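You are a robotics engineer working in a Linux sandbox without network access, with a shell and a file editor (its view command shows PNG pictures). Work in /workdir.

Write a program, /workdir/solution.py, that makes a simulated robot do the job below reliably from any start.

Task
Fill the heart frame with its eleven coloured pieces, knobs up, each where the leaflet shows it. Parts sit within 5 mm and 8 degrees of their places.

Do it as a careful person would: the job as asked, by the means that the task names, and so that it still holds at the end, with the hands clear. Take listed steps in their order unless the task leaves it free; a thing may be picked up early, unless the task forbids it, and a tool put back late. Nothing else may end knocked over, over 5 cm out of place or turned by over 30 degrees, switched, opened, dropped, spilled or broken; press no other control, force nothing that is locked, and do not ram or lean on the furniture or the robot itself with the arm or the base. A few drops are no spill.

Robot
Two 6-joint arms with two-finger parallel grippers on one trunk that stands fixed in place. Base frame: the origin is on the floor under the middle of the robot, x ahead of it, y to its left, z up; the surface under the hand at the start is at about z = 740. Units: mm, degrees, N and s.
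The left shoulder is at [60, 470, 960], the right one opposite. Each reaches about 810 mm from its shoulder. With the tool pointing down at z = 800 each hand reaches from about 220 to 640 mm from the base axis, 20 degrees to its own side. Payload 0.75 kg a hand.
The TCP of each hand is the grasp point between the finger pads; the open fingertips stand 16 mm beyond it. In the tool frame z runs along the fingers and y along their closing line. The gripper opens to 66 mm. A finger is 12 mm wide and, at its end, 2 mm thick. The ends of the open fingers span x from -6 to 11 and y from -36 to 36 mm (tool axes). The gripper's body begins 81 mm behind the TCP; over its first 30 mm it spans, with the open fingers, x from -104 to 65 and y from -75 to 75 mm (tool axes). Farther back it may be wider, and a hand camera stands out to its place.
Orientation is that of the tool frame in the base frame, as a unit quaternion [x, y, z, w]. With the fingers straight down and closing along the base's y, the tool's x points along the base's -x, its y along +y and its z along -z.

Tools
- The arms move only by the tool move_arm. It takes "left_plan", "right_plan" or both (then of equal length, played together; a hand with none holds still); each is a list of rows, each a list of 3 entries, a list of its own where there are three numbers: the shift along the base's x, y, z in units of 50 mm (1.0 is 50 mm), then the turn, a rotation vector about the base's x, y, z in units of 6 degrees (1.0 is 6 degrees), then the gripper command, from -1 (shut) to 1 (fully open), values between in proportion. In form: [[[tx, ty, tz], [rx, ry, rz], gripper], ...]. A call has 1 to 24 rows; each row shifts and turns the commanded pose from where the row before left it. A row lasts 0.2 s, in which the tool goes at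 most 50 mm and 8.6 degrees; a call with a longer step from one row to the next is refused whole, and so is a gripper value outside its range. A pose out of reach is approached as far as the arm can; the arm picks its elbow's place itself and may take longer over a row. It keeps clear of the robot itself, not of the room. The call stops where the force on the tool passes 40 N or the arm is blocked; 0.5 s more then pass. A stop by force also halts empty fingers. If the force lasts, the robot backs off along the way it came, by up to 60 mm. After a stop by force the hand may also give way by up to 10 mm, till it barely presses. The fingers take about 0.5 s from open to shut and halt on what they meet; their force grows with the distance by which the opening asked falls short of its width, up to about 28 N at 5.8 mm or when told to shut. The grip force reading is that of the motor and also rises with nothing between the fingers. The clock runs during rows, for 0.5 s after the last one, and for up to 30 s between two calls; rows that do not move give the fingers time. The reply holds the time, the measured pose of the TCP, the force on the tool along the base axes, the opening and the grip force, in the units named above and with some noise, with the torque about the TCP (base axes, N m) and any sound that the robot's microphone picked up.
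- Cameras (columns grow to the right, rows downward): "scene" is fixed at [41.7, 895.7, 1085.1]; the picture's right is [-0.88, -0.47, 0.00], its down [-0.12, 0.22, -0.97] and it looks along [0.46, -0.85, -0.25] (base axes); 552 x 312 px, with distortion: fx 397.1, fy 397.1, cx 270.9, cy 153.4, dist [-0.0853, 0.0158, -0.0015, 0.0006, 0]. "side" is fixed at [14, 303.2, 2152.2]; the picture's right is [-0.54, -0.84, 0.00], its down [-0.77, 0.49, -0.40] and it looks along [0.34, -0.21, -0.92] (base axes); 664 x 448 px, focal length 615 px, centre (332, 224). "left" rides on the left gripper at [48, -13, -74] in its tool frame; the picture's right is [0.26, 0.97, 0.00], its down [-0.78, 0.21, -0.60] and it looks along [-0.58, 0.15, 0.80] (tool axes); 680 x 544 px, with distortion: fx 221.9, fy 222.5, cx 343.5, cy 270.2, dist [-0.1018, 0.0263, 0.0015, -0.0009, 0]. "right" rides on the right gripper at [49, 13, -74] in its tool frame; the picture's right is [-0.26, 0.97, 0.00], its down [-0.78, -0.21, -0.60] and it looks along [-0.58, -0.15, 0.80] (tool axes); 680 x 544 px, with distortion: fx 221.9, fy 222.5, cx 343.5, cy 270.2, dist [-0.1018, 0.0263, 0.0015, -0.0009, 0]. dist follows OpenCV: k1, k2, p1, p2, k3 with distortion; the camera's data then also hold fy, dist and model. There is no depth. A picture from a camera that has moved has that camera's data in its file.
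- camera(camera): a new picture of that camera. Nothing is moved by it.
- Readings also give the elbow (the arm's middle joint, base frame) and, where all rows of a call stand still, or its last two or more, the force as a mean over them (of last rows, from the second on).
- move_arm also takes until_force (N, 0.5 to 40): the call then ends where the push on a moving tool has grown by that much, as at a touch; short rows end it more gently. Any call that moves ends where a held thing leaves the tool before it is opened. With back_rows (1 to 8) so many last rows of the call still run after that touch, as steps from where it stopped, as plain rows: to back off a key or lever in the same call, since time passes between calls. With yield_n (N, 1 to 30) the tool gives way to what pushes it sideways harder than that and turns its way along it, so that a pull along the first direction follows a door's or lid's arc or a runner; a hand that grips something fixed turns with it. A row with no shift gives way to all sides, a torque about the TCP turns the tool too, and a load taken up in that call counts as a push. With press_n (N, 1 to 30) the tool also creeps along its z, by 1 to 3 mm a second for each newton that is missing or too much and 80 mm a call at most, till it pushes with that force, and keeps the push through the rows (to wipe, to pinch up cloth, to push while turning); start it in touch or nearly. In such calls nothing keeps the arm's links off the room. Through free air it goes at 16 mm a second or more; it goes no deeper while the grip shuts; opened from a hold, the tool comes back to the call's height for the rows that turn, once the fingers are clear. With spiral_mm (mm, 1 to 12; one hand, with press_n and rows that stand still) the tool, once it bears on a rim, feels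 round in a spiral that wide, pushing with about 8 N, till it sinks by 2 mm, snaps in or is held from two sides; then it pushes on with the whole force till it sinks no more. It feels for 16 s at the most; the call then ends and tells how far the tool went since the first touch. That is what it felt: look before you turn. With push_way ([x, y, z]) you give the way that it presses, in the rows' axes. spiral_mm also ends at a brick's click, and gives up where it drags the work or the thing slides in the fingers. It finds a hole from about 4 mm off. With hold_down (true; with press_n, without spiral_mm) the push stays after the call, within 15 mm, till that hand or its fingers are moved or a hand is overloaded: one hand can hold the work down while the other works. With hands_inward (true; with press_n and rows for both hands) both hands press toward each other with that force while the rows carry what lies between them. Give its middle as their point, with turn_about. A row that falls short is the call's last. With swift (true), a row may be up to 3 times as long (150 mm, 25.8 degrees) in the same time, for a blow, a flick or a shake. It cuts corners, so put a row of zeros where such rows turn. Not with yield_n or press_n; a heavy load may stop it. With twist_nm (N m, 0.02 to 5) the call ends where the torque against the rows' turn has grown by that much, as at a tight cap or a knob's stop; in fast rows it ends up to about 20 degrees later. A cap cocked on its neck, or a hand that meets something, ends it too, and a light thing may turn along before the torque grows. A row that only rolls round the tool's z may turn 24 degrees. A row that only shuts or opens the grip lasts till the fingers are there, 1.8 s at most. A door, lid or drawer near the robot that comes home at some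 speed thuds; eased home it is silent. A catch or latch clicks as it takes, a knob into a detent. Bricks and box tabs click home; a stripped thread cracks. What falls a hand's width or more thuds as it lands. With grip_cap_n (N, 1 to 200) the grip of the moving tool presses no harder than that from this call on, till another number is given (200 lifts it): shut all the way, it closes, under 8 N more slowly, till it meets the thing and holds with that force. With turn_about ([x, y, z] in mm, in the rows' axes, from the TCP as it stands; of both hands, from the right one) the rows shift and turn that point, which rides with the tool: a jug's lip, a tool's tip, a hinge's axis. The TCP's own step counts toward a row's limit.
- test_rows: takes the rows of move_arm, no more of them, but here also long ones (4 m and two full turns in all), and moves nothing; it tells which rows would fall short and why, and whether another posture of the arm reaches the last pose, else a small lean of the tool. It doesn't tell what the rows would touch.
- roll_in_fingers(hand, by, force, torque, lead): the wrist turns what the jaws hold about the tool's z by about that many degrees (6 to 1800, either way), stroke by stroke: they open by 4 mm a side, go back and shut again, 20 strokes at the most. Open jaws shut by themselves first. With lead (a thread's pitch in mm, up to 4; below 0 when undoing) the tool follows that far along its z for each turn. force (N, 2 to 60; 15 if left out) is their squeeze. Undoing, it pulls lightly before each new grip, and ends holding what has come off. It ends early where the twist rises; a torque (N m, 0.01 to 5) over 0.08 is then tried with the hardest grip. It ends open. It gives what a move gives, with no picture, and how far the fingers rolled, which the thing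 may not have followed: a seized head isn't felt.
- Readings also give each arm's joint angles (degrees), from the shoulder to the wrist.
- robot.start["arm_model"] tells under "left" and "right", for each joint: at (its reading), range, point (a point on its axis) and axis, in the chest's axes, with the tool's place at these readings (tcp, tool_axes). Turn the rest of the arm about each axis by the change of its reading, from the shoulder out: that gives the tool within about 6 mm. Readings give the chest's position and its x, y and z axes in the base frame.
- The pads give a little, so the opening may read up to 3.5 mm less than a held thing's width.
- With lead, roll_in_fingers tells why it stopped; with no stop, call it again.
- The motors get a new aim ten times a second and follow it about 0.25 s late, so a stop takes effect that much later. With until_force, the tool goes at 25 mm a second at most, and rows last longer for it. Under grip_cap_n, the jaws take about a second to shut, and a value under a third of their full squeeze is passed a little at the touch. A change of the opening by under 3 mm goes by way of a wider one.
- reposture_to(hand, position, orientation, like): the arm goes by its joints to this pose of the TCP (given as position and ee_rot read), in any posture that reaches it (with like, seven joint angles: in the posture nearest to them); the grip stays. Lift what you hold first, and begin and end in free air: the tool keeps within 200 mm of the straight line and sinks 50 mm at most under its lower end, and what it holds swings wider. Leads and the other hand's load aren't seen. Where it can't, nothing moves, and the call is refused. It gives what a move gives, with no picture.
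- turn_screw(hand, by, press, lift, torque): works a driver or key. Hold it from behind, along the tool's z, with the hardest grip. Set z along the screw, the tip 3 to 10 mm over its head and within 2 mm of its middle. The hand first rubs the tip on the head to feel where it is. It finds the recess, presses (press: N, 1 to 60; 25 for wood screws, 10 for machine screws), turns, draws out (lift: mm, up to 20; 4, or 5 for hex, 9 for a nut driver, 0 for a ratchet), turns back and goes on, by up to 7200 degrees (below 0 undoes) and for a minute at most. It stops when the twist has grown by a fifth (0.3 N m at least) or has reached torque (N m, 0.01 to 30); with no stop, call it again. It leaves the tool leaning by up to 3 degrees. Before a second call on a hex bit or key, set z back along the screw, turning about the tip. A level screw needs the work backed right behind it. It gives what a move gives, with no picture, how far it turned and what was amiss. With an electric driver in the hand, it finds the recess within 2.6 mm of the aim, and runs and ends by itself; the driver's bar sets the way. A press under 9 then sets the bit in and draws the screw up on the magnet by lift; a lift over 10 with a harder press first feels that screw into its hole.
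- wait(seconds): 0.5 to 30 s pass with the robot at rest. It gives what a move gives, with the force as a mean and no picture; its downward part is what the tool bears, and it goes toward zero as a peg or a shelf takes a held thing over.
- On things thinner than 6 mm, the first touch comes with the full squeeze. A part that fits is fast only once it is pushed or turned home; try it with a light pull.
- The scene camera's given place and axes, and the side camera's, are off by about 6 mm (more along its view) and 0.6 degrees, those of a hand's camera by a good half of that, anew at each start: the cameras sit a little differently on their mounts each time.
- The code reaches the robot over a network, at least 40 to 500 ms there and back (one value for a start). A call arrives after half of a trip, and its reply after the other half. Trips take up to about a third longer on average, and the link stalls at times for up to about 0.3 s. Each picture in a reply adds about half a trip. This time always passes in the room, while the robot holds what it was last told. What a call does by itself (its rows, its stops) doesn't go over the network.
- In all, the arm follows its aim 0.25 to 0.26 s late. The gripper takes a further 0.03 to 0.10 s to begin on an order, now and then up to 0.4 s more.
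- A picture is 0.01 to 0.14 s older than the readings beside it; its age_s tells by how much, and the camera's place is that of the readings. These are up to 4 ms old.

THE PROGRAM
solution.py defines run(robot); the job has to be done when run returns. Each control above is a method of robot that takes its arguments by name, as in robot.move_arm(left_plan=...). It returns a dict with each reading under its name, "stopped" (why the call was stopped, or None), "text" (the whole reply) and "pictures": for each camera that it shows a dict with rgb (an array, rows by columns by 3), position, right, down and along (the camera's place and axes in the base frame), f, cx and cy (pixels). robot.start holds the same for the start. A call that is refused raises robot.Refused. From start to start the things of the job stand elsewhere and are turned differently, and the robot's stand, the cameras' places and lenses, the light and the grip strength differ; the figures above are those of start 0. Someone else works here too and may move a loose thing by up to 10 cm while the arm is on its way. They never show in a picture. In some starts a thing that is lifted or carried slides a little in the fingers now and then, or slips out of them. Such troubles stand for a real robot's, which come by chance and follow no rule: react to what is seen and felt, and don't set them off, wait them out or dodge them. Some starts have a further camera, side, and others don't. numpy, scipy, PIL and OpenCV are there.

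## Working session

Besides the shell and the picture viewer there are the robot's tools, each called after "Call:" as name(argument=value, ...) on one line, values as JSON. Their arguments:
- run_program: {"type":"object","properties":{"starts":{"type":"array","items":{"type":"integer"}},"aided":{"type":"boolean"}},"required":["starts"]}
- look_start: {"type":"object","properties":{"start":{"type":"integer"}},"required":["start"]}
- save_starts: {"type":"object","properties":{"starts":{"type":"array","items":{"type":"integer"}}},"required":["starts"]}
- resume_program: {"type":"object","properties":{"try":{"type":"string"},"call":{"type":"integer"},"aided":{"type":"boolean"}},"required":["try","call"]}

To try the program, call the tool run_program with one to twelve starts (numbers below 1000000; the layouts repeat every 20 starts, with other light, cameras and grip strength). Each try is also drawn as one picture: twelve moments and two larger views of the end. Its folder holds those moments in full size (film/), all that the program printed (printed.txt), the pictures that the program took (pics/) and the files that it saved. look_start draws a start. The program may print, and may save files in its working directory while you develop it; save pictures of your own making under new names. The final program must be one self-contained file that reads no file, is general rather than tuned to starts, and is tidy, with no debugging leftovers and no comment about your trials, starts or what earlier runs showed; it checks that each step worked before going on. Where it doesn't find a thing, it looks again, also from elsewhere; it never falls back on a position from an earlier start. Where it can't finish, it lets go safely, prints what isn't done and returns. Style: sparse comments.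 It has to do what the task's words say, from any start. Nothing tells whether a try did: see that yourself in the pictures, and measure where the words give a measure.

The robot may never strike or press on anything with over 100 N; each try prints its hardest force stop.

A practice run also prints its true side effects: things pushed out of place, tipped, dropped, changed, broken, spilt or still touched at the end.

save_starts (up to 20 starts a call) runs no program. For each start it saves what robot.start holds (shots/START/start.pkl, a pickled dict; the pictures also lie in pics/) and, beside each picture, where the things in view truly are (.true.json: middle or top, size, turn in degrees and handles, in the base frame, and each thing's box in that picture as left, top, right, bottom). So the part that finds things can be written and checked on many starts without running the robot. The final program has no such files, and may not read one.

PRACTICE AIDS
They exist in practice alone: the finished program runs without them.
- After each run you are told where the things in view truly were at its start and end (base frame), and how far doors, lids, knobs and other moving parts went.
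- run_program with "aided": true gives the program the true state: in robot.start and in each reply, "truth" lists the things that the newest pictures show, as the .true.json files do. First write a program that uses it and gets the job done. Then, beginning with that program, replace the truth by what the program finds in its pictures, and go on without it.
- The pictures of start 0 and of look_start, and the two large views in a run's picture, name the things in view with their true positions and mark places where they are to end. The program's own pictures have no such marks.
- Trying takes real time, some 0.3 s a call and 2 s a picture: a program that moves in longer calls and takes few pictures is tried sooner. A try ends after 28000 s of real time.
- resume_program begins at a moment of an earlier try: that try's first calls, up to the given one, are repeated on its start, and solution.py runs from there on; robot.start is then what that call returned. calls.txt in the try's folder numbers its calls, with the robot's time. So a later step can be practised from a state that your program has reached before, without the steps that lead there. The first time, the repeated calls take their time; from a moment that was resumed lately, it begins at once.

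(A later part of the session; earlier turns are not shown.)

```bash
cd /workdir && ls && wc -l src/* && cat build.sh
```

```text
an1.py
an2.py
ba.py
build.sh
cam.py
col.py
dev.py
dg.sh
ed.py
ev.py
fing.py
fing2.py
fv.py
geo1.py
kin.py
leaf.py
mo.py
mo2.py
mo3.py
mo4.py
mot.py
pics
q1.py
q2.py
q3.py
raw.py
rl.py
runs
shots
solution.py
src
start0
t1.py
t2.py
t3.py
t4.py
t5.py
tl.py
tmp
truth.py
  338 src/a_geometry.py
  259 src/b_vision.py
  293 src/c_world.py
  106 src/d_motion.py
  174 src/e_planner.py
  390 src/f_job.py
   77 src/z_debug.py
 1637 total
#!/bin/bash
cd /workdir
if [ "$1" = final ]; then cat src/[a-y]_*.py > solution.py; else cat src/[a-z]_*.py > solution.py; fi
python3 -c "import ast;ast.parse(open('solution.py').read())"
```

```bash
cd /workdir && cat src/a_geometry.py src/b_vision.py
```

```text
"""Fills the heart frame with its eleven pieces, guided by the two hand cameras."""
from collections import Counter
from itertools import product

import cv2
import numpy as np
from numpy.linalg import inv, norm
from scipy.linalg import block_diag
from scipy.ndimage import gaussian_filter1d
from scipy.spatial import ConvexHull
from scipy.spatial.transform import Rotation

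DEG = np.pi / 180
HANDS = ("left", "right")
TABLE = 740.0
HOVER, OPENING, RELEASE = 50.0, 36.0, 20.0

POCKET, OUTER, FLOOR, RIM = 58.0, 72.05, 6.0, 14.0
PLATE, KNOB_TOP, KNOB_RADIUS, INSET = 10.0, 28.0, 6.0, 0.5
SHEET_WIDTH, SHEET_DEPTH, SHEET_HEIGHT, STAND_DEPTH = 420.0, 134.0, 265.0, 193.0

# Camera mounts in the tool frame: position and rotation vector in degrees.
MOUNTS = {
    "left": ((48.5, -13.0, -74.0), (-31.16, -23.94, 72.41)),
    "right": ((48.5, 13.0, -74.0), (-25.66, -33.35, 100.83)),
}
# One finger in the tool frame, y measured from its pad.
FINGER_EDGES = (
    ((7.77, 2.16, 15.96), (18.33, 24.34, -36.0), (0, 1, 0.4), 16),
    ((9.48, -0.08, 15.99), (-1.74, -0.22, 15.68), (0, -0.5, 1), 3),
    ((-1.73, -0.2, 15.65), (-26.18, 6.54, -52.0), (-0.5, -1, 0), 16),
)
FINGER_PARTS = (
    [(9.5, 0, 16), (-1.8, 0, 16), (8, 2.2, 16), (-1.8, 2.2, 16), (20.5, 5.5, -42), (19.5, 26, -40),
     (-26, 6.5, -52), (-26, 28, -52)],
    [(x, y, z) for x, z in ((20, -40), (27, -45), (29.5, -53), (27, -60), (20, -65), (-26, -52), (-20, -65))
     for y in (6, 27)],
    [(x, y, z) for x in (-20, 21) for y in (7, 28) for z in (-60, -85)],
)
PAD = np.array([2.5, 0, 9.0])
TOP, FOOT, KNOB = range(3)


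def pose(position=(0, 0, 0), turn=(0, 0, 0)):
    position, turn = np.broadcast_arrays(np.asarray(position, float), np.asarray(turn, float))
    result = np.zeros(position.shape[:-1] + (4, 4))
    result[..., :3, :3] = Rotation.from_rotvec(turn.reshape(-1, 3).copy()).as_matrix().reshape(turn.shape + (3,))
    result[..., :3, 3] = position
    result[..., 3, 3] = 1
    return result


def about(axis, angle):
    return pose(turn=np.multiply.outer(angle, np.eye(3)["xyz".index(axis)]))


def flat(x, y, z, yaw=0.0):
    return pose(np.stack(np.broadcast_arrays(x, y, z), -1)) @ about("z", yaw)


def moved(start, step):
    return start @ pose(step[..., :3], step[..., 3:])


def twist(transform):
    return np.r_[transform[:3, 3], Rotation.from_matrix(transform[:3, :3]).as_rotvec()]


def adjoint(transform):
    turn = transform[:3, :3]
    return np.block([[turn, np.cross(transform[:3, 3], turn.T).T], [np.zeros((3, 3)), turn]])


def place(transform, points):
    return points @ np.swapaxes(transform[..., :3, :3], -1, -2) + transform[..., None, :3, 3]


def heading(transform):
    return np.arctan2(-transform[..., 0, 1], transform[..., 1, 1])


def tilt(transform):
    return np.arccos(np.clip(transform[2, 2], -1, 1))


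def wrap(angle):
    return (angle + np.pi) % (2 * np.pi) - np.pi


def ramp(value, low, high):
    return np.clip((value - low) / (high - low), 0, 1)


def spread(shift, height, lean, yaw):
    return np.diag(np.square([shift, shift, height, lean * DEG, lean * DEG, yaw * DEG]))


def lifted(points, height):
    return np.c_[points, np.full(len(points), float(height))]


def arc(centre, radius, first, last, step=11.25):
    angles = np.linspace(first, last, round(abs(last - first) / step) + 1) * DEG
    return [tuple(p) for p in centre + radius * np.c_[np.cos(angles), np.sin(angles)]]


def heart(radius):
    u = radius / np.sqrt(2)
    return np.array([(0, -2 * u)] + arc((u, u), radius, -45, 135) + arc((-u, u), radius, 45, 225)[1:])


def heart_distance(points, radius):
    u = radius / np.sqrt(2)
    x, y = np.abs(points[..., 0]), points[..., 1]
    return np.minimum((x + np.abs(y)) / np.sqrt(2), np.hypot(x - u, y - u)) - radius


def outward(polygon):
    along = np.roll(polygon, -1, 0) - polygon
    return np.c_[along[:, 1], -along[:, 0]] / norm(along, axis=1)[:, None]


def shrunk(polygon, by):
    after = outward(polygon)
    before = np.roll(after, 1, 0)
    return polygon - by * (after + before) / (1 + (after * before).sum(1))[:, None]


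def centroid(polygon):
    following = np.roll(polygon, -1, 0)
    areas = polygon[:, 0] * following[:, 1] - polygon[:, 1] * following[:, 0]
    return areas @ (polygon + following) / (3 * areas.sum())


def hull(points):
    return np.unique(ConvexHull(points).equations.round(5), axis=0)


def prism(polygon, low, high):
    return hull(np.vstack([lifted(polygon, low), lifted(polygon, high)]))


def outside(planes, points):
    return (points @ planes[:, :-1].T + planes[:, -1]).max(-1)


def crossed(planes, eye, points):
    """Whether the lines from the eye to the points pass through a convex solid."""
    start = planes[:, :3] @ eye + planes[:, 3]
    slope = (points - eye) @ planes[:, :3].T
    share = -start / np.where(np.abs(slope) < 1e-9, 1e-9, slope)
    enter = np.where(slope < -1e-9, share, 0).max(1).clip(0)
    leave = np.where(slope >= -1e-9, share, 1).min(1).clip(None, 1)
    return enter < leave


def edge_marks(polygon, height, kind, spacing, facing=1):
    """Samples along an outline: point, direction, outward normal, kind, length."""
    rows = []
    for a, b, normal in zip(polygon, np.roll(polygon, -1, 0), facing * outward(polygon)):
        length = norm(b - a)
        margin = 2.0 if length > 20 else 0.0
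        count = max(1, round((length - 2 * margin) / spacing))
        step = (length - 2 * margin) / count
        way = (b - a) / length
        rows += [[*(a + way * (margin + step * (i + 0.5))), height, *way, 0, *normal, 0, kind, step]
                 for i in range(count)]
    return np.array(rows)


def line_marks(a, b, normal, count):
    a, b = np.array(a, float), np.array(b, float)
    length = norm(b - a)
    return np.array([[*(a + (b - a) * t), *((b - a) / length), *normal, TOP, length / count]
                     for t in np.linspace(0.08, 0.88, count)])


def hue_saturation(rgb):
    a = rgb[..., 0] - (rgb[..., 1] + rgb[..., 2]) / 2
    b = (rgb[..., 1] - rgb[..., 2]) * 0.866
    return np.arctan2(b, a), np.hypot(a, b) / (rgb.max(-1) + 0.05)


def greyness(rgb):
    return ramp(hue_saturation(rgb)[1], 0.3, 0.15)


class Piece:
    """A tile with its knob; the origin is under the knob, the axes are the frame's when in place."""
    evidence, wall, bevel, face = 12, PLATE, 0.5, PLATE

    def __init__(self, tile, colour, snug, symmetry=1):
        tile = np.array(tile, float)
        self.slot = centroid(tile)
        self.outline = shrunk(tile, INSET) - self.slot
        self.radius = norm(self.outline, axis=1).max()
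        normals = outward(self.outline)
        self.sides = np.c_[normals, -(normals * self.outline).sum(1)]
        self.colour, self.snug = np.array(colour), np.array(snug, float)
        self.hue, self.saturation = hue_saturation(self.colour)
        self.value, self.grey = max(colour), self.saturation < 0.1
        self.twins = about("z", np.arange(symmetry) * 2 * np.pi / symmetry)
        cap = np.array(arc((0, 0), KNOB_RADIUS, 0, 330, 30))
        self.marks = np.vstack([edge_marks(shrunk(self.outline, -0.15), PLATE - 0.75, TOP, 4),
                                edge_marks(shrunk(self.outline, 0.3), 0.8, FOOT, 4),
                                edge_marks(shrunk(cap, 0.75), KNOB_TOP - 0.9, KNOB, 4)])
        self.plate = prism(self.outline, 0.3, PLATE - 0.7)
        self.knob = prism(cap * 1.15, PLATE, KNOB_TOP + 0.5)

    def tinted(self, rgb):
        hue, saturation = hue_saturation(rgb)
        return (ramp(np.abs(wrap(hue - self.hue)), 30 * DEG, 15 * DEG)
                * ramp(saturation, 0.2 * self.saturation, 0.5 * self.saturation))

    def likeness(self, rgb):
        value = rgb.max(-1)
        if not self.grey:
            return self.tinted(rgb) * ramp(np.abs(np.log((value + 0.01) / self.value)), 0.6, 0.3)
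        if self.value < 1:
            return greyness(rgb) * ramp(value, 0.9, 0.55)
        return greyness(rgb) * ramp(rgb.mean(-1), 1.0, 1.25)

    def gate(self, inner, outer, rise, crease, kind):
        if not self.grey:
            trust = self.tinted(inner) * np.where(crease, rise < 0, 1 - 0.7 * self.tinted(outer))
        elif self.value < 1:
            trust = greyness(inner) * np.where(rise < 0, ramp(outer.max(-1), 0.8, 0.5) * (kind == TOP), ~crease)
        else:
            trust = greyness(inner) * np.where(np.where(kind == TOP, rise < 0, rise > 0), 1, 0.75 * ~crease)
        return np.where(kind == KNOB, greyness(inner), trust)


class Frame:
    """The origin is under the middle of the heart's square, y points to the lobes."""
    evidence, wall, bevel, face = 30, RIM - FLOOR, 0.0, RIM
    outline = heart(OUTER)
    radius = norm(outline, axis=1).max()
    marks = np.vstack([edge_marks(shrunk(outline, -0.4), RIM, TOP, 7),
                       edge_marks(shrunk(heart(POCKET), -INSET), FLOOR, FOOT, 9, facing=-1)])

    @staticmethod
    def gate(inner, outer, rise, crease, kind):
        return greyness(inner) * greyness(outer)


class Leaflet:
    """The origin is the middle of the sheet's foot, x points to its back."""
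    evidence, wall, bevel = 8, 0.0, 0.0
    corners = np.array([(0, -0.5, 0), (0, 0.5, 0), (1, 0.5, 1), (1, -0.5, 1)]) * (
        SHEET_DEPTH, SHEET_WIDTH, SHEET_HEIGHT)
    marks = np.vstack([line_marks(corners[0], corners[1], (-0.45, 0, -0.9), 30),
                       line_marks(corners[1], corners[2], (0, 1, 0), 20),
                       line_marks(corners[0], corners[3], (0, -1, 0), 20)])
    solid = hull(np.vstack([corners, corners[:2] + (STAND_DEPTH, 0, 0)]))

    @staticmethod
    def gate(inner, outer, rise, crease, kind):
        return greyness(inner) * (rise < 0)


class Fingers:
    evidence, wall, bevel = 30, 0.0, 0.0
    parts = [hull(np.array(part, float)) for part in FINGER_PARTS]

    def __init__(self, opening):
        one = np.vstack([line_marks(*edge) for edge in FINGER_EDGES])
        one[:, 1] += opening / 2
        self.marks = np.vstack([one, one * (1, -1, 1, 1, -1, 1, 1, -1, 1, 1, 1)])
        half = [planes @ pose((0, -opening / 2, 0)) for planes in self.parts]
        self.solids = half + [planes * (1, -1, 1, 1) for planes in half]

    @staticmethod
    def gate(inner, outer, rise, crease, kind):
        return ramp(inner.max(-1), 0.5, 0.35) * (rise > 0)


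def leaflet_pieces():
    """The pieces in the leaflet's order: tile, colour against the table's, way to push it snug."""
    r, u = POCKET, POCKET / np.sqrt(2)
    left, right = (-u, u), (u, u)
    return {
        "red square": Piece([(0, -2 * u), (u, -u), (0, 0), (-u, -u)], (1.2, 0.37, 0.36), (0, -1), 4),
        "green triangle": Piece([(-2 * u, 0), (-u, -u), (0, 0)], (0.39, 0.87, 0.5), (0, -1)),
        "yellow triangle": Piece([(0, 0), (u, -u), (2 * u, 0)], (1.32, 1.2, 0.5), (0, -1)),
        "purple triangle": Piece([(-2 * u, 0), (0, 0), left], (0.73, 0.51, 0.98), (-0.3, -1)),
        "blue rhomboid": Piece([(0, 0), (2 * u, 0), right, left], (0.4, 0.6, 1.13), (-0.3, -1), 2),
        "white triangle": Piece([left, right, (0, 2 * u)], (1.4, 1.4, 1.36), (0, -1)),
        "brown quadrant": Piece([left] + arc(left, r, 135, 225), (0.84, 0.59, 0.46), (-0.4, -0.9)),
        "orange quadrant": Piece([right] + arc(right, r, -45, 45), (1.35, 0.78, 0.33), (0.4, -0.9)),
        "black quadrant": Piece([left] + arc(left, r, 45, 135), (0.41, 0.41, 0.42), (0, 0)),
        "teal wedge": Piece([right] + arc(right, r, 45, 90), (0.42, 0.84, 0.84), (1, 0)),
        "pink wedge": Piece([right] + arc(right, r, 90, 135), (1.35, 0.82, 1.05), (0, 0)),
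    }


PIECES = leaflet_pieces()
SHAPES = {"frame": Frame, "leaflet": Leaflet, **PIECES}


class Kinematics:
    """Waist, shoulder, elbow and a spherical wrist; angles in radians, poses may be stacked."""

    def __init__(self, start, hand):
        model = start["arm_model"][hand]
        points = np.array(model["point"], float)
        self.shoulder = points[1] + start["chest position"]
        self.upper, self.fore = norm(points[3] - points[1]), norm(points[5] - points[3])
        self.hand = norm(model["tcp"] - points[5])

    def wrist(self, tool):
        return tool[..., :3, 3] - self.hand * tool[..., :3, 2] - self.shoulder

    def joints(self, tool):
        wrist = self.wrist(tool)
        length = norm(wrist, axis=-1).clip(50, self.upper + self.fore - 0.01)
        waist = np.arctan2(wrist[..., 1], wrist[..., 0])
        shoulder = (np.arctan2(norm(wrist[..., :2], axis=-1), wrist[..., 2])
                    - np.arccos((self.upper ** 2 + length ** 2 - self.fore ** 2) / (2 * self.upper * length)))
        elbow = np.arccos((length ** 2 - self.upper ** 2 - self.fore ** 2) / (2 * self.upper * self.fore))
        rest = about("y", -shoulder - elbow) @ about("z", -waist) @ tool
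        return np.stack([waist, shoulder, elbow, np.arctan2(rest[..., 1, 2], rest[..., 0, 2]),
                         np.arccos(rest[..., 2, 2].clip(-1, 1)), np.arctan2(rest[..., 2, 1], -rest[..., 2, 0])], -1)

    def chain(self, joints):
        link, links = pose(self.shoulder), []
        for axis, angle, length in zip("zyyzyz", joints, (0, self.upper, self.fore, 0, 0, self.hand)):
            links.append(link)
            link = link @ about(axis, angle) @ pose((0, 0, length))
        return links, link

    def tool(self, joints):
        return self.chain(joints)[1]

    def jacobian(self, joints):
        """The tool's twist in its own axes for each joint."""
        links, tool = self.chain(joints)
        back = inv(tool)
        return np.array([adjoint(back @ link)[:, 3 + "xyz".index(axis)] for axis, link in zip("zyyzyz", links)]).T


class View:
    """A hand camera's picture, balanced so that the table is about (1, 1, 1)."""

    def __init__(self, hand, picture, reading, opening):
        self.hand, self.reading, self.fingers = hand, reading, Fingers(opening)
        self.focal = np.array([picture["f"], picture.get("fy", picture["f"])])
        self.centre = np.array([picture["cx"], picture["cy"]])
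        self.distortion = np.array(picture.get("dist", [0] * 5), float)
        rgb = np.asarray(picture["rgb"], np.float32)
        self.size = np.array(rgb.shape[1::-1])
        upper = rgb[:self.size[1] // 2:4, ::4].reshape(-1, 3)
        table = np.median(upper[upper.max(1) >= 0.5 * np.percentile(upper.max(1), 80)], 0).clip(20)
        self.rgb, self.ceiling = rgb / table, 255 / table
        self.free = np.ones(rgb.shape[:2], np.float32)

    def mask_fingers(self, mount):
        columns, rows = self.size // 4
        pixels = np.stack(np.meshgrid(np.arange(columns), np.arange(rows)), -1).reshape(-1, 1, 2) * 4 + 1.5
        matrix = np.array([[self.focal[0], 0, self.centre[0]], [0, self.focal[1], self.centre[1]], [0, 0, 1]])
        rays = place(mount, 300 * lifted(cv2.undistortPoints(pixels, matrix, self.distortion)[:, 0], 1))
        hidden = np.any([crossed(planes, mount[:3, 3], rays) for planes in self.fingers.solids], 0)
        hidden = cv2.resize(hidden.reshape(rows, columns).astype(np.float32), tuple(self.size))
        self.free = (cv2.dilate(hidden, np.ones((5, 5))) < 0.5).astype(np.float32)

    def project(self, points):
        x, y = np.moveaxis(points[..., :2] / points[..., 2:].clip(1), -1, 0).clip(-4, 4)
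        k1, k2, p1, p2, k3 = self.distortion
        r2 = x * x + y * y
        gain = 1 + r2 * (k1 + r2 * (k2 + r2 * k3))
        return self.centre + self.focal * np.stack([x * gain + 2 * p1 * x * y + p2 * (r2 + 2 * x * x),
                                                    y * gain + 2 * p2 * x * y + p1 * (r2 + 2 * y * y)], -1)

    def colours(self, pixels):
        return cv2.remap(self.rgb, pixels.astype(np.float32), None, cv2.INTER_LINEAR, borderMode=cv2.BORDER_REPLICATE)

    def clear(self, pixels):
        return cv2.remap(self.free, pixels.astype(np.float32), None, cv2.INTER_NEAREST)


class Trace:
    """Edges found across a shape's expected outline, and how a twist of the shape would shift that outline."""

    def __init__(self, view, shape, relative, hidden, prior):
        marks = shape.marks
        points, along, normal, kind, length = marks[:, :3], marks[:, 3:6], marks[:, 6:9], marks[:, 9], marks[:, 10]
        seen = place(relative, points)
        pixels = view.project(seen)

        def flow(step):
            return (view.project(seen + 0.05 * step @ relative[:3, :3].T) - pixels) / 0.05

        way = flow(along)
        scale = norm(way, axis=1) + 1e-9
        across = np.c_[way[:, 1], -way[:, 0]] / scale[:, None]
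        slope = np.stack([(flow(axis) * across).sum(1) for axis in np.eye(3)], 1)
        sign = np.sign((slope * normal).sum(1))[:, None]
        across, slope = across * sign, slope * sign
        wall = -slope[:, 2] * shape.wall
        usable = np.where(kind == FOOT, wall > 1.5, (kind == KNOB) | (wall < 1.5) | (wall > 3))
        usable &= (seen[:, 2] > 15) & (view.clear(pixels[None])[0] > 0) & ~hidden(points, kind)
        usable &= ((pixels > 4) & (pixels < view.size - 5)).all(1)
        self.count = int(usable.sum())
        if self.count < 6:
            return
        self.pixels, self.across, self.kind = pixels[usable], across[usable], kind[usable]
        self.slope = np.c_[slope, np.cross(points, slope)][usable]
        self.usable, self.wall = usable, wall[usable]
        weight = (np.minimum(length * scale, 12) / 12 * np.where(kind == KNOB, 0.4, 1))[usable]
        self.extent = (length * scale)[usable & (kind == TOP)].sum()
        self.share = length[usable & (kind == TOP)].sum() / length[kind == TOP].sum()
        self.weight = weight * min(1, shape.evidence / weight.sum())
        self.doubt = np.sqrt(np.einsum("ni,ij,nj->n", self.slope, prior, self.slope))
        reach = int(np.clip(3 * self.doubt.max(), 3, 30)) + 3
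        offsets = np.arange(-reach, reach + 0.25, 0.5)
        lines = self.pixels[:, None] + offsets[:, None] * self.across[:, None]
        aside = self.across[:, None, ::-1] * (1, -1)
        profile = sum(view.colours(lines + k * aside) for k in (-1, 0, 1)) / 3
        change = 2 * gaussian_filter1d(profile, 1.4, axis=1, order=1, mode="nearest")
        size = norm(change, axis=2) / np.sqrt(3)
        before, after = np.roll(size, 1, 1), np.roll(size, -1, 1)
        crease = ((kind == TOP) & (wall > 3))[usable, None]
        self.faint = crease[:, 0] | (self.kind == KNOB)
        trust = shape.gate(np.roll(profile, 4, 1), np.roll(profile, -4, 1), change.sum(2), crease, self.kind[:, None])
        strength = trust * size ** 2 / (size ** 2 + 0.015 ** 2) * (size > before) * (size >= after) * view.clear(lines)
        strength *= 0.7 + 0.3 * size / (size + 0.06)
        strength[:, :4] = strength[:, -4:] = 0
        peaks = offsets + 0.25 * (before - after) / np.minimum(before - 2 * size + after, -1e-9)
        peaks -= crease * shape.bevel * (slope * ((0, 0, 1) - normal)).sum(1)[usable, None]
        best = np.argsort(-strength, 1)[:, :5]
        self.peaks, self.strength = np.take_along_axis(peaks, best, 1), np.take_along_axis(strength, best, 1)

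    def match(self, steps, width):
        """For each twist and sample: how well it meets an edge, and where that edge is."""
        miss = self.peaks - (steps @ self.slope.T)[..., None]
        fits = self.strength * np.exp(-0.5 * (miss / width) ** 2)
        best = fits.argmax(2)
        samples = np.arange(self.count)
        return fits.max(2), self.peaks[samples, best]

    def settle(self, steps, origin, stiffness, widths):
        for width in widths:
            fits, peaks = self.match(steps, width)
            weights = fits * self.weight / max(0.5, width / 2) ** 2
            information = np.einsum("kn,ni,nj->kij", weights, self.slope, self.slope)
            pull = (weights * peaks) @ self.slope + stiffness @ origin
            steps = np.linalg.solve(information + stiffness, pull[..., None])[..., 0]
        return steps, information


class Fit:
    """The twist that best lays a shape's outline on a picture's edges, given its prior covariance."""

    def __init__(self, view, shape, relative, prior, hidden):
        self.quality = self.extent = self.share = 0.0
        self.prior, stiffness = prior, inv(prior)
        trace = Trace(view, shape, relative, lambda p, k: hidden(np.eye(4), p, k), prior)
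        if trace.count < 6:
            return
        width = max(1.2, np.median(trace.doubt) / 2.5)
        draws = np.random.default_rng(0).normal(0, 1.25, (1200 if width > 1.2 else 150, 6))
        steps = np.vstack([np.zeros(6), draws @ np.linalg.cholesky(prior).T])

        def merit(steps, width):
            return 4 * trace.match(steps, width)[0] @ trace.weight - 0.5 * ((steps @ stiffness) * steps).sum(1)

        steps = steps[np.r_[0, np.argsort(-merit(steps, width))[:24]]]
        steps = trace.settle(steps, np.zeros(6), stiffness, np.geomspace(width, 1, 7))[0]
        self.step = steps[merit(steps, 1).argmax()]
        for widths in ((2, 1.5, 1.2, 1), (1, 1, 0.8)):
            shift = moved(np.eye(4), self.step)
            trace = Trace(view, shape, relative @ shift, lambda p, k: hidden(shift, p, k), np.zeros((6, 6)))
            if trace.count < 6:
                return
            steps, information = trace.settle(np.zeros((1, 6)), -self.step, stiffness, widths)
            self.step = twist(moved(shift, steps[0]))
        self.trace, self.information = trace, information[0]
        self.quality = np.average(trace.match(steps, 1.5)[0][0], weights=trace.weight * np.where(trace.faint, 0.3, 1))
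        self.extent, self.share = trace.extent, trace.share
        self.surprise = np.sqrt(self.step @ stiffness @ self.step)


class Plan:
    """A picture redrawn as seen from above, for one height; rows run along x, columns along y."""
    cell = 2.0

    def __init__(self, world, view, height, centre, half):
        self.x, self.y = (np.arange(c - h, c + h, self.cell) for c, h in zip(centre, half))
        self.points = np.stack(np.broadcast_arrays(self.x[:, None], self.y, height), -1)
        camera = world.camera(view)
        seen = place(inv(camera), self.points)
        pixels = view.project(seen)
        away = self.points - camera[:3, 3]
        self.valid = view.clear(pixels) * (seen[..., 2] > 15) * (norm(away, axis=2) < -2.6 * away[..., 2])
        self.rgb, self.ceiling = view.colours(pixels), view.ceiling

    def even_out(self):
        """Divides by the table's own brightness nearby."""
        grey = np.where(self.valid > 0, self.rgb.mean(2), 1)
        coarse = cv2.medianBlur((grey[::4, ::4] * 128).clip(40, 255).astype(np.uint8), 17)
        self.rgb = self.rgb / cv2.resize(coarse / np.float32(128), grey.shape[::-1])[..., None].clip(0.7, 1.4)

    def edges(self):
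        """Edge strength as a complex number with twice the edge's angle."""
        grey = cv2.GaussianBlur(self.rgb.mean(2), (0, 0), 0.8)
        slope = (cv2.Sobel(grey, -1, 0, 1) + 1j * cv2.Sobel(grey, -1, 1, 0)) / 8
        return slope ** 2 / (np.abs(slope) ** 2 + 0.012 ** 2) * cv2.erode(self.valid, np.ones((5, 5), np.uint8))

    def stamp(self, outline, yaw, half):
        image = np.zeros((2 * half + 1, 2 * half + 1), np.uint8)
        corners = place(about("z", yaw), lifted(outline, 0))[:, 1::-1] / self.cell + half
        cv2.fillPoly(image, [np.round(corners * 16).astype(np.int32)], 255, cv2.LINE_AA, 4)
        return image / np.float32(255)


def correlate(image, kernel):
    return cv2.filter2D(np.float32(image), -1, np.float32(kernel), borderType=cv2.BORDER_CONSTANT)


def summit(score):
    return np.unravel_index(score.argmax(), score.shape)


def nearest_colour(samples, plan):
    tone = np.median(samples, 0)
    return min(PIECES.values(), key=lambda piece: norm(np.minimum(piece.colour, plan.ceiling) - tone)
               + (piece.grey or piece.tinted(tone) == 0))


def piece_guesses(plan, piece, allowed):
    """Likely places of a piece: blobs of its colour, then the turns at which its outline covers them."""
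    like = np.float32(piece.likeness(plan.rgb) * plan.valid * allowed)
    blobs = cv2.GaussianBlur(like, (0, 0), 4) - cv2.GaussianBlur(like, (0, 0), 14)
    half, slack = int(piece.radius / plan.cell) + 6, 10
    padded = np.pad(like, half + slack)
    yaws = np.arange(0, 360, 10) * DEG
    stamps = [plan.stamp(piece.outline, yaw, half) for yaw in yaws]
    guesses = []
    for _ in range(3):
        row, column = summit(blobs)
        if blobs[row, column] < (0.04 if piece.grey else 0.15):
            break
        near = np.s_[max(0, row - 15):row + 15, max(0, column - 15):column + 15]
        blobs[max(0, row - 20):row + 20, max(0, column - 20):column + 20] = 0
        if not piece.grey and nearest_colour(plan.rgb[near][like[near] > 0.5 * like[near].max()], plan) is not piece:
            continue
        patch = padded[row:row + 2 * (half + slack) + 1, column:column + 2 * (half + slack) + 1]
        scores = np.array([cv2.matchTemplate(patch, stamp, cv2.TM_CCOEFF_NORMED) for stamp in stamps])
        least = max(0.4, scores.max() - 0.1)
        for _ in range(3):
            turn, i, j = summit(scores)
            if scores[turn, i, j] < least:
                break
            x, y = plan.points[row, column, :2] + (np.array([i, j]) - slack) * plan.cell
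            guesses.append((scores[turn, i, j], x, y, yaws[turn]))
            scores[np.abs(wrap(yaws - yaws[turn])) < 35 * DEG] = 0
    return sorted(guesses, reverse=True)[:5]


def frame_guesses(plan):
    edges = plan.edges()
    edges = [cv2.GaussianBlur(np.float32(part), (0, 0), 1.5)[::2, ::2] for part in (edges.real, edges.imag)]
    marks = np.vstack([edge_marks(heart(radius), 0, TOP, 4) for radius in (OUTER, POCKET)])
    half = int(Frame.radius / plan.cell / 2) + 2
    guesses = []
    for yaw in np.arange(0, 360, 5) * DEG:
        turn = np.exp(1j * yaw)
        cells = (marks[:, 0] + 1j * marks[:, 1]) * turn / plan.cell / 2
        kernel = np.zeros((2 * half + 1, 2 * half + 1), complex)
        np.add.at(kernel, (np.round(cells.real).astype(int) + half, np.round(cells.imag).astype(int) + half),
                  ((marks[:, 6] + 1j * marks[:, 7]) * turn) ** 2 / len(marks))
        score = correlate(edges[0], kernel.real) + correlate(edges[1], kernel.imag)
        row, column = summit(score)
        guesses.append((score[row, column], plan.x[2 * row], plan.y[2 * column], yaw))
    return sorted(guesses, reverse=True)[:3]


def leaflet_guesses(plans):
    """The sheet's foot is a straight edge of known length, bright on its far side."""
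    total = count = 0
    for plan in plans:
        grey = cv2.GaussianBlur(plan.rgb.min(2), (0, 0), 1.5)
        rise = np.roll(grey, -4, 0) - np.roll(grey, 4, 0)
        valid = cv2.erode(plan.valid, np.ones((11, 11), np.uint8))
        total, count = total + valid * np.tanh(rise / 0.15), count + valid
    rise = np.float32(total / (count + 0.5))[::2, ::2]
    cell = 2 * Plan.cell
    along = np.arange(-0.6 * SHEET_WIDTH, 0.6 * SHEET_WIDTH, cell)
    half = len(along) // 2 + 2
    guesses = []
    for yaw in np.arange(-40, 41, 1.5) * DEG:
        kernel = np.zeros((2 * half + 1, 2 * half + 1))
        cells = np.round(np.outer((-np.sin(yaw), np.cos(yaw)), along) / cell).astype(int) + half
        np.add.at(kernel, tuple(cells), np.where(np.abs(along) < SHEET_WIDTH / 2, 1, -1.5) * cell / SHEET_WIDTH)
        score = correlate(rise, kernel)
        row, column = summit(score)
        guesses.append((score[row, column], plans[0].x[2 * row], plans[0].y[2 * column], yaw))
    return sorted(guesses, reverse=True)[:3]
```

```bash
cd /workdir && cat src/c_world.py src/d_motion.py
```

```text
class World:
    """A Kalman filter over the arms' reading errors, the camera mounts and the poses of all things."""
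    ERROR = np.r_[np.array([0.4, 0.5, 0.6, 1, 1, 1.5, 0.5, 0.5]) * DEG, np.tile([3, 3, 3] + [1.5 * DEG] * 3, 2),
                  np.full(4, 1.5 * DEG)]
    DRIFT = spread(2, 2, 0.5, 0.5)

    def __init__(self, kinematics):
        self.kinematics = kinematics
        blocks = {}
        for hand in HANDS:
            blocks["error", hand] = np.diag(self.ERROR ** 2)
            blocks["drift", hand] = self.DRIFT
            blocks["mount", hand] = spread(2.5, 3.5, 0.3, 0.3)
        blocks.update({name: np.eye(6) for name in SHAPES})
        ends = np.cumsum([len(block) for block in blocks.values()])
        self.index = {key: slice(end - len(block), end) for (key, block), end in zip(blocks.items(), ends)}
        self.covariance = block_diag(*blocks.values())
        self.values = {key: np.zeros(len(block)) for key, block in blocks.items() if key[0] in ("error", "drift")}
        self.poses = {("mount", hand): pose(at, np.array(turn) * DEG) for hand, (at, turn) in MOUNTS.items()}
        self.holder, self.posture, self.last_seen = {}, {}, {}

    def known(self, names=SHAPES):
        return [name for name in names if name in self.poses]

    def error_basis(self, hand, reading):
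        """The ways in which a tool may lie off its reading: joint zeros, sag, and offsets in tool and base axes."""
        arm = self.kinematics[hand]
        joints = arm.joints(reading)
        jacobian = arm.jacobian(joints)
        sag = jacobian[:, 1:3] * (norm(arm.wrist(reading)[:2]) / 500, np.sin(joints[1] + joints[2]))
        turns = jacobian[:, 1:5] * np.repeat([0, 1], 3)[:, None]
        return np.c_[jacobian, sag, np.eye(6), np.kron(np.eye(2), reading[:3, :3].T), turns]

    def persistence(self, hand, reading):
        step = twist(inv(self.posture.get(hand, reading)) @ reading)
        return np.exp(-(2 + norm(step[:3]) + 150 * norm(step[3:])) / 600)

    def tool(self, hand, reading):
        return moved(reading, self.error_basis(hand, reading) @ self.values["error", hand]
                     + self.persistence(hand, reading) * self.values["drift", hand])

    def reading_for(self, hand, tool):
        reading = tool
        for _ in range(3):
            reading = tool @ inv(self.tool(hand, reading)) @ reading
        return reading

    def camera(self, view):
        return self.tool(view.hand, view.reading) @ self.poses["mount", view.hand]

    def advance(self, hand, reading):
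        keep, drift = self.persistence(hand, reading), self.index["drift", hand]
        self.values["drift", hand] *= keep
        self.covariance[drift] *= keep
        self.covariance[:, drift] *= keep
        self.covariance[drift, drift] += (1 - keep ** 2) * self.DRIFT
        self.posture[hand] = reading

    def rows(self, key, block=np.eye(6)):
        rows = np.zeros((len(block), len(self.covariance)))
        rows[:, self.index[key]] = block
        return rows

    def tool_rows(self, hand):
        return self.rows(("error", hand), self.error_basis(hand, self.posture[hand])) + self.rows(("drift", hand))

    def correct(self, rows, prior, step, posterior):
        gain = self.covariance @ rows.T @ inv(prior)
        change = gain @ step
        self.covariance -= gain @ (prior - posterior) @ gain.T
        self.covariance = (self.covariance + self.covariance.T) / 2
        for key in self.values:
            self.values[key] += change[self.index[key]]
        for key in self.poses:
            self.poses[key] = moved(self.poses[key], change[self.index[key]])

    def constrain(self, name, misfit, sigma):
        """Takes in that a function of a thing's pose is zero."""
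        value = misfit(self.poses[name])
        slope = np.array([misfit(moved(self.poses[name], step)) - value for step in 1e-4 * np.eye(6)]).T / 1e-4
        rows = self.rows(name, slope)
        prior = rows @ self.covariance @ rows.T + np.diag(np.square(sigma))
        self.correct(rows, prior, -value, np.zeros_like(prior))

    def rest(self, name, height):
        self.constrain(name, lambda at: np.r_[at[2, 3] - height, at[2, :2]], (0.1, 0.001, 0.001))

    def loosen(self, name, covariance):
        self.covariance[self.index[name], self.index[name]] += covariance

    def forget(self, name):
        if name in self.poses:
            self.last_seen[name] = self.where(name)
            del self.poses[name]
            self.holder.pop(name, None)

    def put(self, name, at, covariance):
        self.forget(name)
        self.covariance[self.index[name]] = self.covariance[:, self.index[name]] = 0
        self.poses[name] = at
        self.loosen(name, covariance)

    def reparent(self, name, rows):
        change = np.eye(len(self.covariance))
        change[self.index[name]] += rows
        self.covariance = change @ self.covariance @ change.T

    def attach(self, name, hand, reading):
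        """From here on the piece's pose is kept in the tool frame, with its knob between the pads."""
        self.advance(hand, reading)
        self.poses[name] = inv(self.tool(hand, reading)) @ self.poses[name]
        self.reparent(name, -adjoint(inv(self.poses[name])) @ self.tool_rows(hand))
        self.holder[name] = hand
        self.loosen_held(name, spread(1.5, 0.6, 0.7, 3))

    def loosen_held(self, name, covariance):
        rocking = np.r_[0, 0, 0, np.cross(self.poses[name][1, :3], (0, 0, 1))] * 3 * DEG
        self.loosen(name, covariance + np.outer(rocking, rocking))
        axis = np.array([(0, 0, PLATE + 4), (0, 0, KNOB_TOP)])
        self.constrain(name, lambda at: place(at, axis)[:, 1], (0.4, 0.4))
        self.constrain(name, lambda at: at[1, 2:3], (0.7 * DEG,))

    def slackness(self, name):
        """How a held piece can slip: along the pads, rocking between them, and round its knob."""
        ways = adjoint(inv(self.poses[name]) @ pose(PAD))[:, [0, 2, 4]] * (3, 3, 7 * DEG)
        return ways @ ways.T + spread(0.3, 0.3, 0.5, 8)

    def detach(self, name, reading):
        hand = self.holder.pop(name)
        self.advance(hand, reading)
        self.reparent(name, adjoint(inv(self.poses[name])) @ self.tool_rows(hand))
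        self.poses[name] = self.tool(hand, reading) @ self.poses[name]

    def where(self, name):
        hand = self.holder.get(name)
        return self.tool(hand, self.posture[hand]) @ self.poses[name] if hand else self.poses[name]

    def sight_test(self, view, name, at):
        """A function that tells which points of a thing the other things hide."""
        eye = self.camera(view)[:3, 3]
        others = {other: self.where(other) for other in self.known(PIECES) if other != name}
        solids = [planes @ inv(there) for other, there in others.items() if norm(there[:3, 3] - at[:3, 3]) < 220
                  for planes in (PIECES[other].plate, PIECES[other].knob)]

        def hidden(shift, points, kind):
            points = place(at @ shift, points)
            result = np.zeros(len(points), bool)
            for planes in solids:
                result |= crossed(planes, eye, points)
            if name in PIECES:
                result |= crossed(PIECES[name].knob @ inv(at @ shift), eye, points) & (kind != KNOB)
                if "frame" in self.poses:
                    for height in TABLE + RIM - np.array([1.0, 4.0]):
                        share = (height - points[:, 2]) / (eye[2] - points[:, 2])
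                        passing = place(inv(self.poses["frame"]), points + share[:, None] * (eye - points))
                        result |= ((share > 0) & (heart_distance(passing, POCKET) > 0)
                                   & (heart_distance(passing, OUTER) < 0))
            return result

        return hidden

    def fit(self, view, name, at=None, covariance=None):
        """Fits a thing where it is believed to be, or at a trial pose."""
        hand, camera = view.hand, self.camera(view)
        rows = self.rows(name) if at is None else 0 * self.rows(name)
        at = self.where(name) if at is None else at
        relative = inv(camera) @ at
        rows -= adjoint(inv(relative)) @ self.rows(("mount", hand))
        if self.holder.get(name) != hand:
            rows -= adjoint(inv(at) @ self.tool(hand, view.reading)) @ self.tool_rows(hand)
        prior = rows @ self.covariance @ rows.T + spread(0.15, 0.2, 0.2, 0.1)
        if covariance is not None:
            prior = prior + covariance
        result = Fit(view, SHAPES[name], relative, prior, self.sight_test(view, name, at))
        result.rows, result.pose = rows, at
        return result

    def accept(self, fit):
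        self.correct(fit.rows, fit.prior, fit.step, inv(inv(fit.prior) + fit.information))

    def enter(self, view):
        """Gets ready for a picture; empty fingers show how the camera sits on its mount."""
        self.advance(view.hand, view.reading)
        key = "mount", view.hand
        if view.hand not in self.holder.values() and view.free.all():
            rows = -adjoint(self.poses[key]) @ self.rows(key)
            prior = rows @ self.covariance @ rows.T + spread(0.2, 0.3, 0.2, 0.2)
            fit = Fit(view, view.fingers, inv(self.poses[key]), prior, lambda shift, points, kind: kind < 0)
            if fit.quality > 0.5:
                fit.rows = rows
                self.accept(fit)
        if view.free.all():
            view.mask_fingers(self.poses[key])

    def shifted(self, view, name, covariance):
        """Whether a thing fits the picture clearly better some way off."""
        self.enter(view)
        quality = self.fit(view, name).quality
        return quality < 0.8 and self.fit(view, name, covariance=covariance).quality > max(0.6, quality + 0.15)

    def see(self, view, names=SHAPES, focus=None):
        """Takes in the named things, nearest first, and gives the fit of each; less is asked of the one in focus."""
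        self.enter(view)
        eye = self.camera(view)[:3, 3]
        distance = {name: norm(self.where(name)[:3, 3] - eye) - 150 * (name == "frame") for name in self.known(names)}
        fits = {}
        for name in sorted(distance, key=distance.get):
            fits[name] = fit = self.fit(view, name)
            fit.good = fit.quality > (0.42 if name == focus else 0.57) and fit.extent > 45 and fit.surprise < 6
            if fit.good:
                self.accept(fit)
        return fits

    def trials(self, view, name, centre, half):
        """Poses at which a picture may show a thing: lying flat or, where it is crowded, propped up."""
        plan = Plan(self, view, TABLE + SHAPES[name].face, centre, half)
        if not plan.valid.any():
            return
        if name == "frame":
            yield from ((score, flat(x, y, TABLE, yaw), False) for score, x, y, yaw in frame_guesses(plan))
            return
        plan.even_out()
        eye = self.camera(view)[:3, 3]
        for score, x, y, yaw in piece_guesses(plan, PIECES[name], self.room_for(view, plan)):
            at = flat(x, y, TABLE, yaw)
            ray = (eye - at[:3, 3]) / (eye[2] - TABLE)
            inside = "frame" in self.poses and heart_distance((inv(self.poses["frame"]) @ at)[:2, 3], POCKET) < 0
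            yield score, pose(FLOOR * inside * ray) @ at, False
            if self.crowded(name, at):
                yield from ((score, pose(height * ray) @ at, True) for height in (8, 18))

    def find(self, name, views, centre, half, least=0.57):
        """Searches pictures for a thing around a place; true if it was found with at least that quality."""
        others = [self.where(other)[:3, 3] for other in self.known(PIECES) if other != name and name in PIECES]
        finds = []
        for view in views:
            self.enter(view)
            for score, at, propped in self.trials(view, name, centre, half):
                fit = self.fit(view, name, at, spread(4, 5, 9, 5) if propped else spread(4, 0.2, 0.2, 5))
                quality = fit.quality - 0.12 * propped
                if quality > least and fit.share > 0.45 and all(norm(at[:3, 3] - other) > 12 for other in others):
                    merit = quality * min(1, fit.share / 0.8) * min(1, fit.extent / 100) + 0.3 * score
                    finds.append((merit, view, moved(at, fit.step), None if propped else at[2, 3]))
        if not finds:
            return False
        _, view, at, height = max(finds, key=lambda find: find[0])
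        self.put(name, at, spread(10, 6, 7, 7))
        if height is not None:
            self.rest(name, height)
        self.see(view, [name], name)
        return True

    def confirm(self, view, name):
        """Follows a piece that fits clearly better elsewhere, and forgets one that doesn't fit at all."""
        self.enter(view)
        quality, leeway = self.fit(view, name).quality, spread(4, 0, 0, 6)
        if quality < 0.72 and self.shifted(view, name, leeway):
            self.loosen(name, leeway)
            quality = self.fit(view, name).quality
        if quality < 0.72:
            self.find(name, [view], self.poses[name][:2, 3], (160, 160), max(0.57, quality + 0.15))
        if not self.see(view, focus=name)[name].good:
            self.forget(name)

    def find_leaflet(self, views, centre, half):
        plans = []
        for view in views:
            self.enter(view)
            plans.append(Plan(self, view, TABLE, centre, half))
        for score, x, y, yaw in leaflet_guesses(plans)[:1]:
            self.put("leaflet", flat(x, y, TABLE, yaw), spread(8, 1, 0.5, 1.5))
            if score > 0.25 and sum(self.see(view, ["leaflet"])["leaflet"].good for view in views) >= 2:
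                return True
        self.forget("leaflet")
        return False

    def room_for(self, view, plan):
        """Where in a plan a piece may be looked for: not among the leaflet's drawings."""
        room = np.ones(plan.valid.shape)
        if "leaflet" in self.poses:
            planes = (Leaflet.solid - (0, 0, 0, 5)) @ inv(self.poses["leaflet"])
            room *= ~crossed(planes, self.camera(view)[:3, 3], plan.points.reshape(-1, 3)).reshape(room.shape)
        return room

    def crowded(self, name, at):
        """Whether a piece at this pose would lie on the frame or on another piece."""
        points = place(at, PIECES[name].marks[:, :3])
        if "frame" in self.poses and heart_distance(place(inv(self.poses["frame"]), points), OUTER).min() < 4:
            return True
        return any(outside(PIECES[other].sides, place(inv(self.where(other)), points)[:, :2]).min() < 4
                   for other in self.known(PIECES) if other != name and other not in self.holder)


class Setback(Exception):
    """A step didn't work; the piece is to be looked at and tried again."""


class Arm:
    """Moves an arm to given readings, aiming past them by what its joints are found to lag."""
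    BAND = np.array([0.15, 0.95, 0.3, 0.25, 0.25, 0.35]) * DEG

    def __init__(self, robot, hand, kinematics):
        self.robot, self.hand, self.kinematics = robot, hand, kinematics
        self.note(robot.start)
        self.grip = 1
        picture = robot.start["pictures"][hand]
        camera = self.camera_pose(picture)
        self.mount = pose(MOUNTS[hand][0], twist(inv(self.reading) @ camera)[3:])
        self.camera_shift = camera[:3, 3] - (self.reading @ self.mount)[:3, 3]
        self.first_view = View(hand, picture, self.reading, self.width)
        # Lag: the unknown offset of the commanded pose, each joint's bias, and its friction band.
        self.lag = np.r_[np.zeros(12), self.BAND]
        self.lag_covariance = np.diag(np.r_[np.zeros(6), np.full(6, 0.2 * DEG), 0.25 * self.BAND] ** 2)
        self.lose_aim()

    @staticmethod
    def camera_pose(picture):
        axes = np.array([picture["right"], picture["down"], picture["along"]]).T
        return pose(picture["position"], Rotation.from_matrix(axes).as_rotvec())

    def note(self, reply):
        self.reading = pose(reply[self.hand + "_position"], Rotation.from_quat(reply[self.hand + "_ee_rot"]).as_rotvec())
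        self.width = reply[self.hand + "_width"]

    def lose_aim(self):
        self.aim = self.reading
        self.lag[:6] = self.lag_covariance[:6] = self.lag_covariance[:, :6] = 0
        self.lag_covariance[:6, :6] = spread(3, 8, 0.6, 0.4)

    def look(self):
        picture = self.robot.camera(camera=self.hand)["pictures"][self.hand]
        self.reading = pose(-self.camera_shift) @ self.camera_pose(picture) @ inv(self.mount)
        return View(self.hand, picture, self.reading, self.width)

    def lag_rows(self, joints, ways):
        offset = block_diag(self.kinematics.tool(joints)[:3, :3].T, np.eye(3))
        return np.c_[np.linalg.solve(self.kinematics.jacobian(joints), offset), np.eye(6), np.diag(ways)]

    def learn(self, before, ways):
        joints = self.kinematics.joints(self.reading)
        distance = min(norm(joints - before), 1)
        self.lag_covariance[6:12, 6:12] += np.diag((0.004 + 0.15 * distance) * self.BAND ** 2)
        sliding = (joints - before) * ways > 0.05 * DEG
        rows = self.lag_rows(joints, ways)
        miss = wrap(self.kinematics.joints(self.aim) - joints) - rows @ self.lag
        noise = self.BAND * np.where(sliding, 0.2, np.where(ways == 0, 2, 0.35))
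        gain = self.lag_covariance @ rows.T @ inv(rows @ self.lag_covariance @ rows.T + np.diag(noise ** 2))
        self.lag += gain @ miss
        self.lag_covariance -= gain @ rows @ self.lag_covariance

    def play(self, aims):
        rows = []
        for aim in aims:
            shift = (aim[:3, 3] - self.aim[:3, 3]) / 50
            turn = twist(aim @ inv(self.aim))[3:] / (6 * DEG)
            count = int(max(norm(shift) / 0.95, norm(turn) / 1.4)) + 1
            rows += [[(shift / count).tolist(), (turn / count).tolist(), float(self.grip)]] * count
            self.aim = aim
        for first in range(0, len(rows), 24):
            reply = self.robot.move_arm(**{self.hand + "_plan": rows[first:first + 24]})
            self.note(reply)
            if reply["stopped"]:
                self.lose_aim()
                raise Setback(f"the {self.hand} arm was stopped: {reply['stopped']}")
        miss = twist(inv(self.reading) @ self.aim)
        if norm(miss[:3]) > 45 or norm(miss[3:]) > 6 * DEG:
            self.lose_aim()
            raise Setback(f"the {self.hand} arm fell short")

    def follow(self, path, free=True):
        """Goes through joint postures; free tells that nothing is touched on the way."""
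        before = previous = self.kinematics.joints(self.reading)
        ways, aims = np.zeros(6), []
        for joints in path:
            stirring = np.abs(joints - previous) > 0.02 * DEG
            turned = np.where(stirring, np.sign(joints - previous), ways)
            if not aims:
                aims.append(self.kinematics.tool(previous + self.lag_rows(previous, 0.8 * turned) @ self.lag))
            before = np.where(turned != ways, previous, before)
            ways, previous = turned, np.where(stirring, joints, previous)
            aims.append(self.kinematics.tool(joints + self.lag_rows(joints, ways) @ self.lag))
        self.play(aims)
        if free:
            self.learn(before, ways)

    def relax(self):
        joints = self.kinematics.joints(self.reading)
        return self.kinematics.tool(joints + self.lag_rows(joints, np.zeros(6)) @ self.lag)

    def open(self, opening):
        """Takes the strain off the joints first, so that the arm doesn't spring when the fingers let go."""
        self.play([self.relax()])
        self.grip = opening / 33 - 1
        self.play([self.aim] * 2)

    def holds(self):
        return self.grip < -0.9 and 7 < self.width < 16
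```

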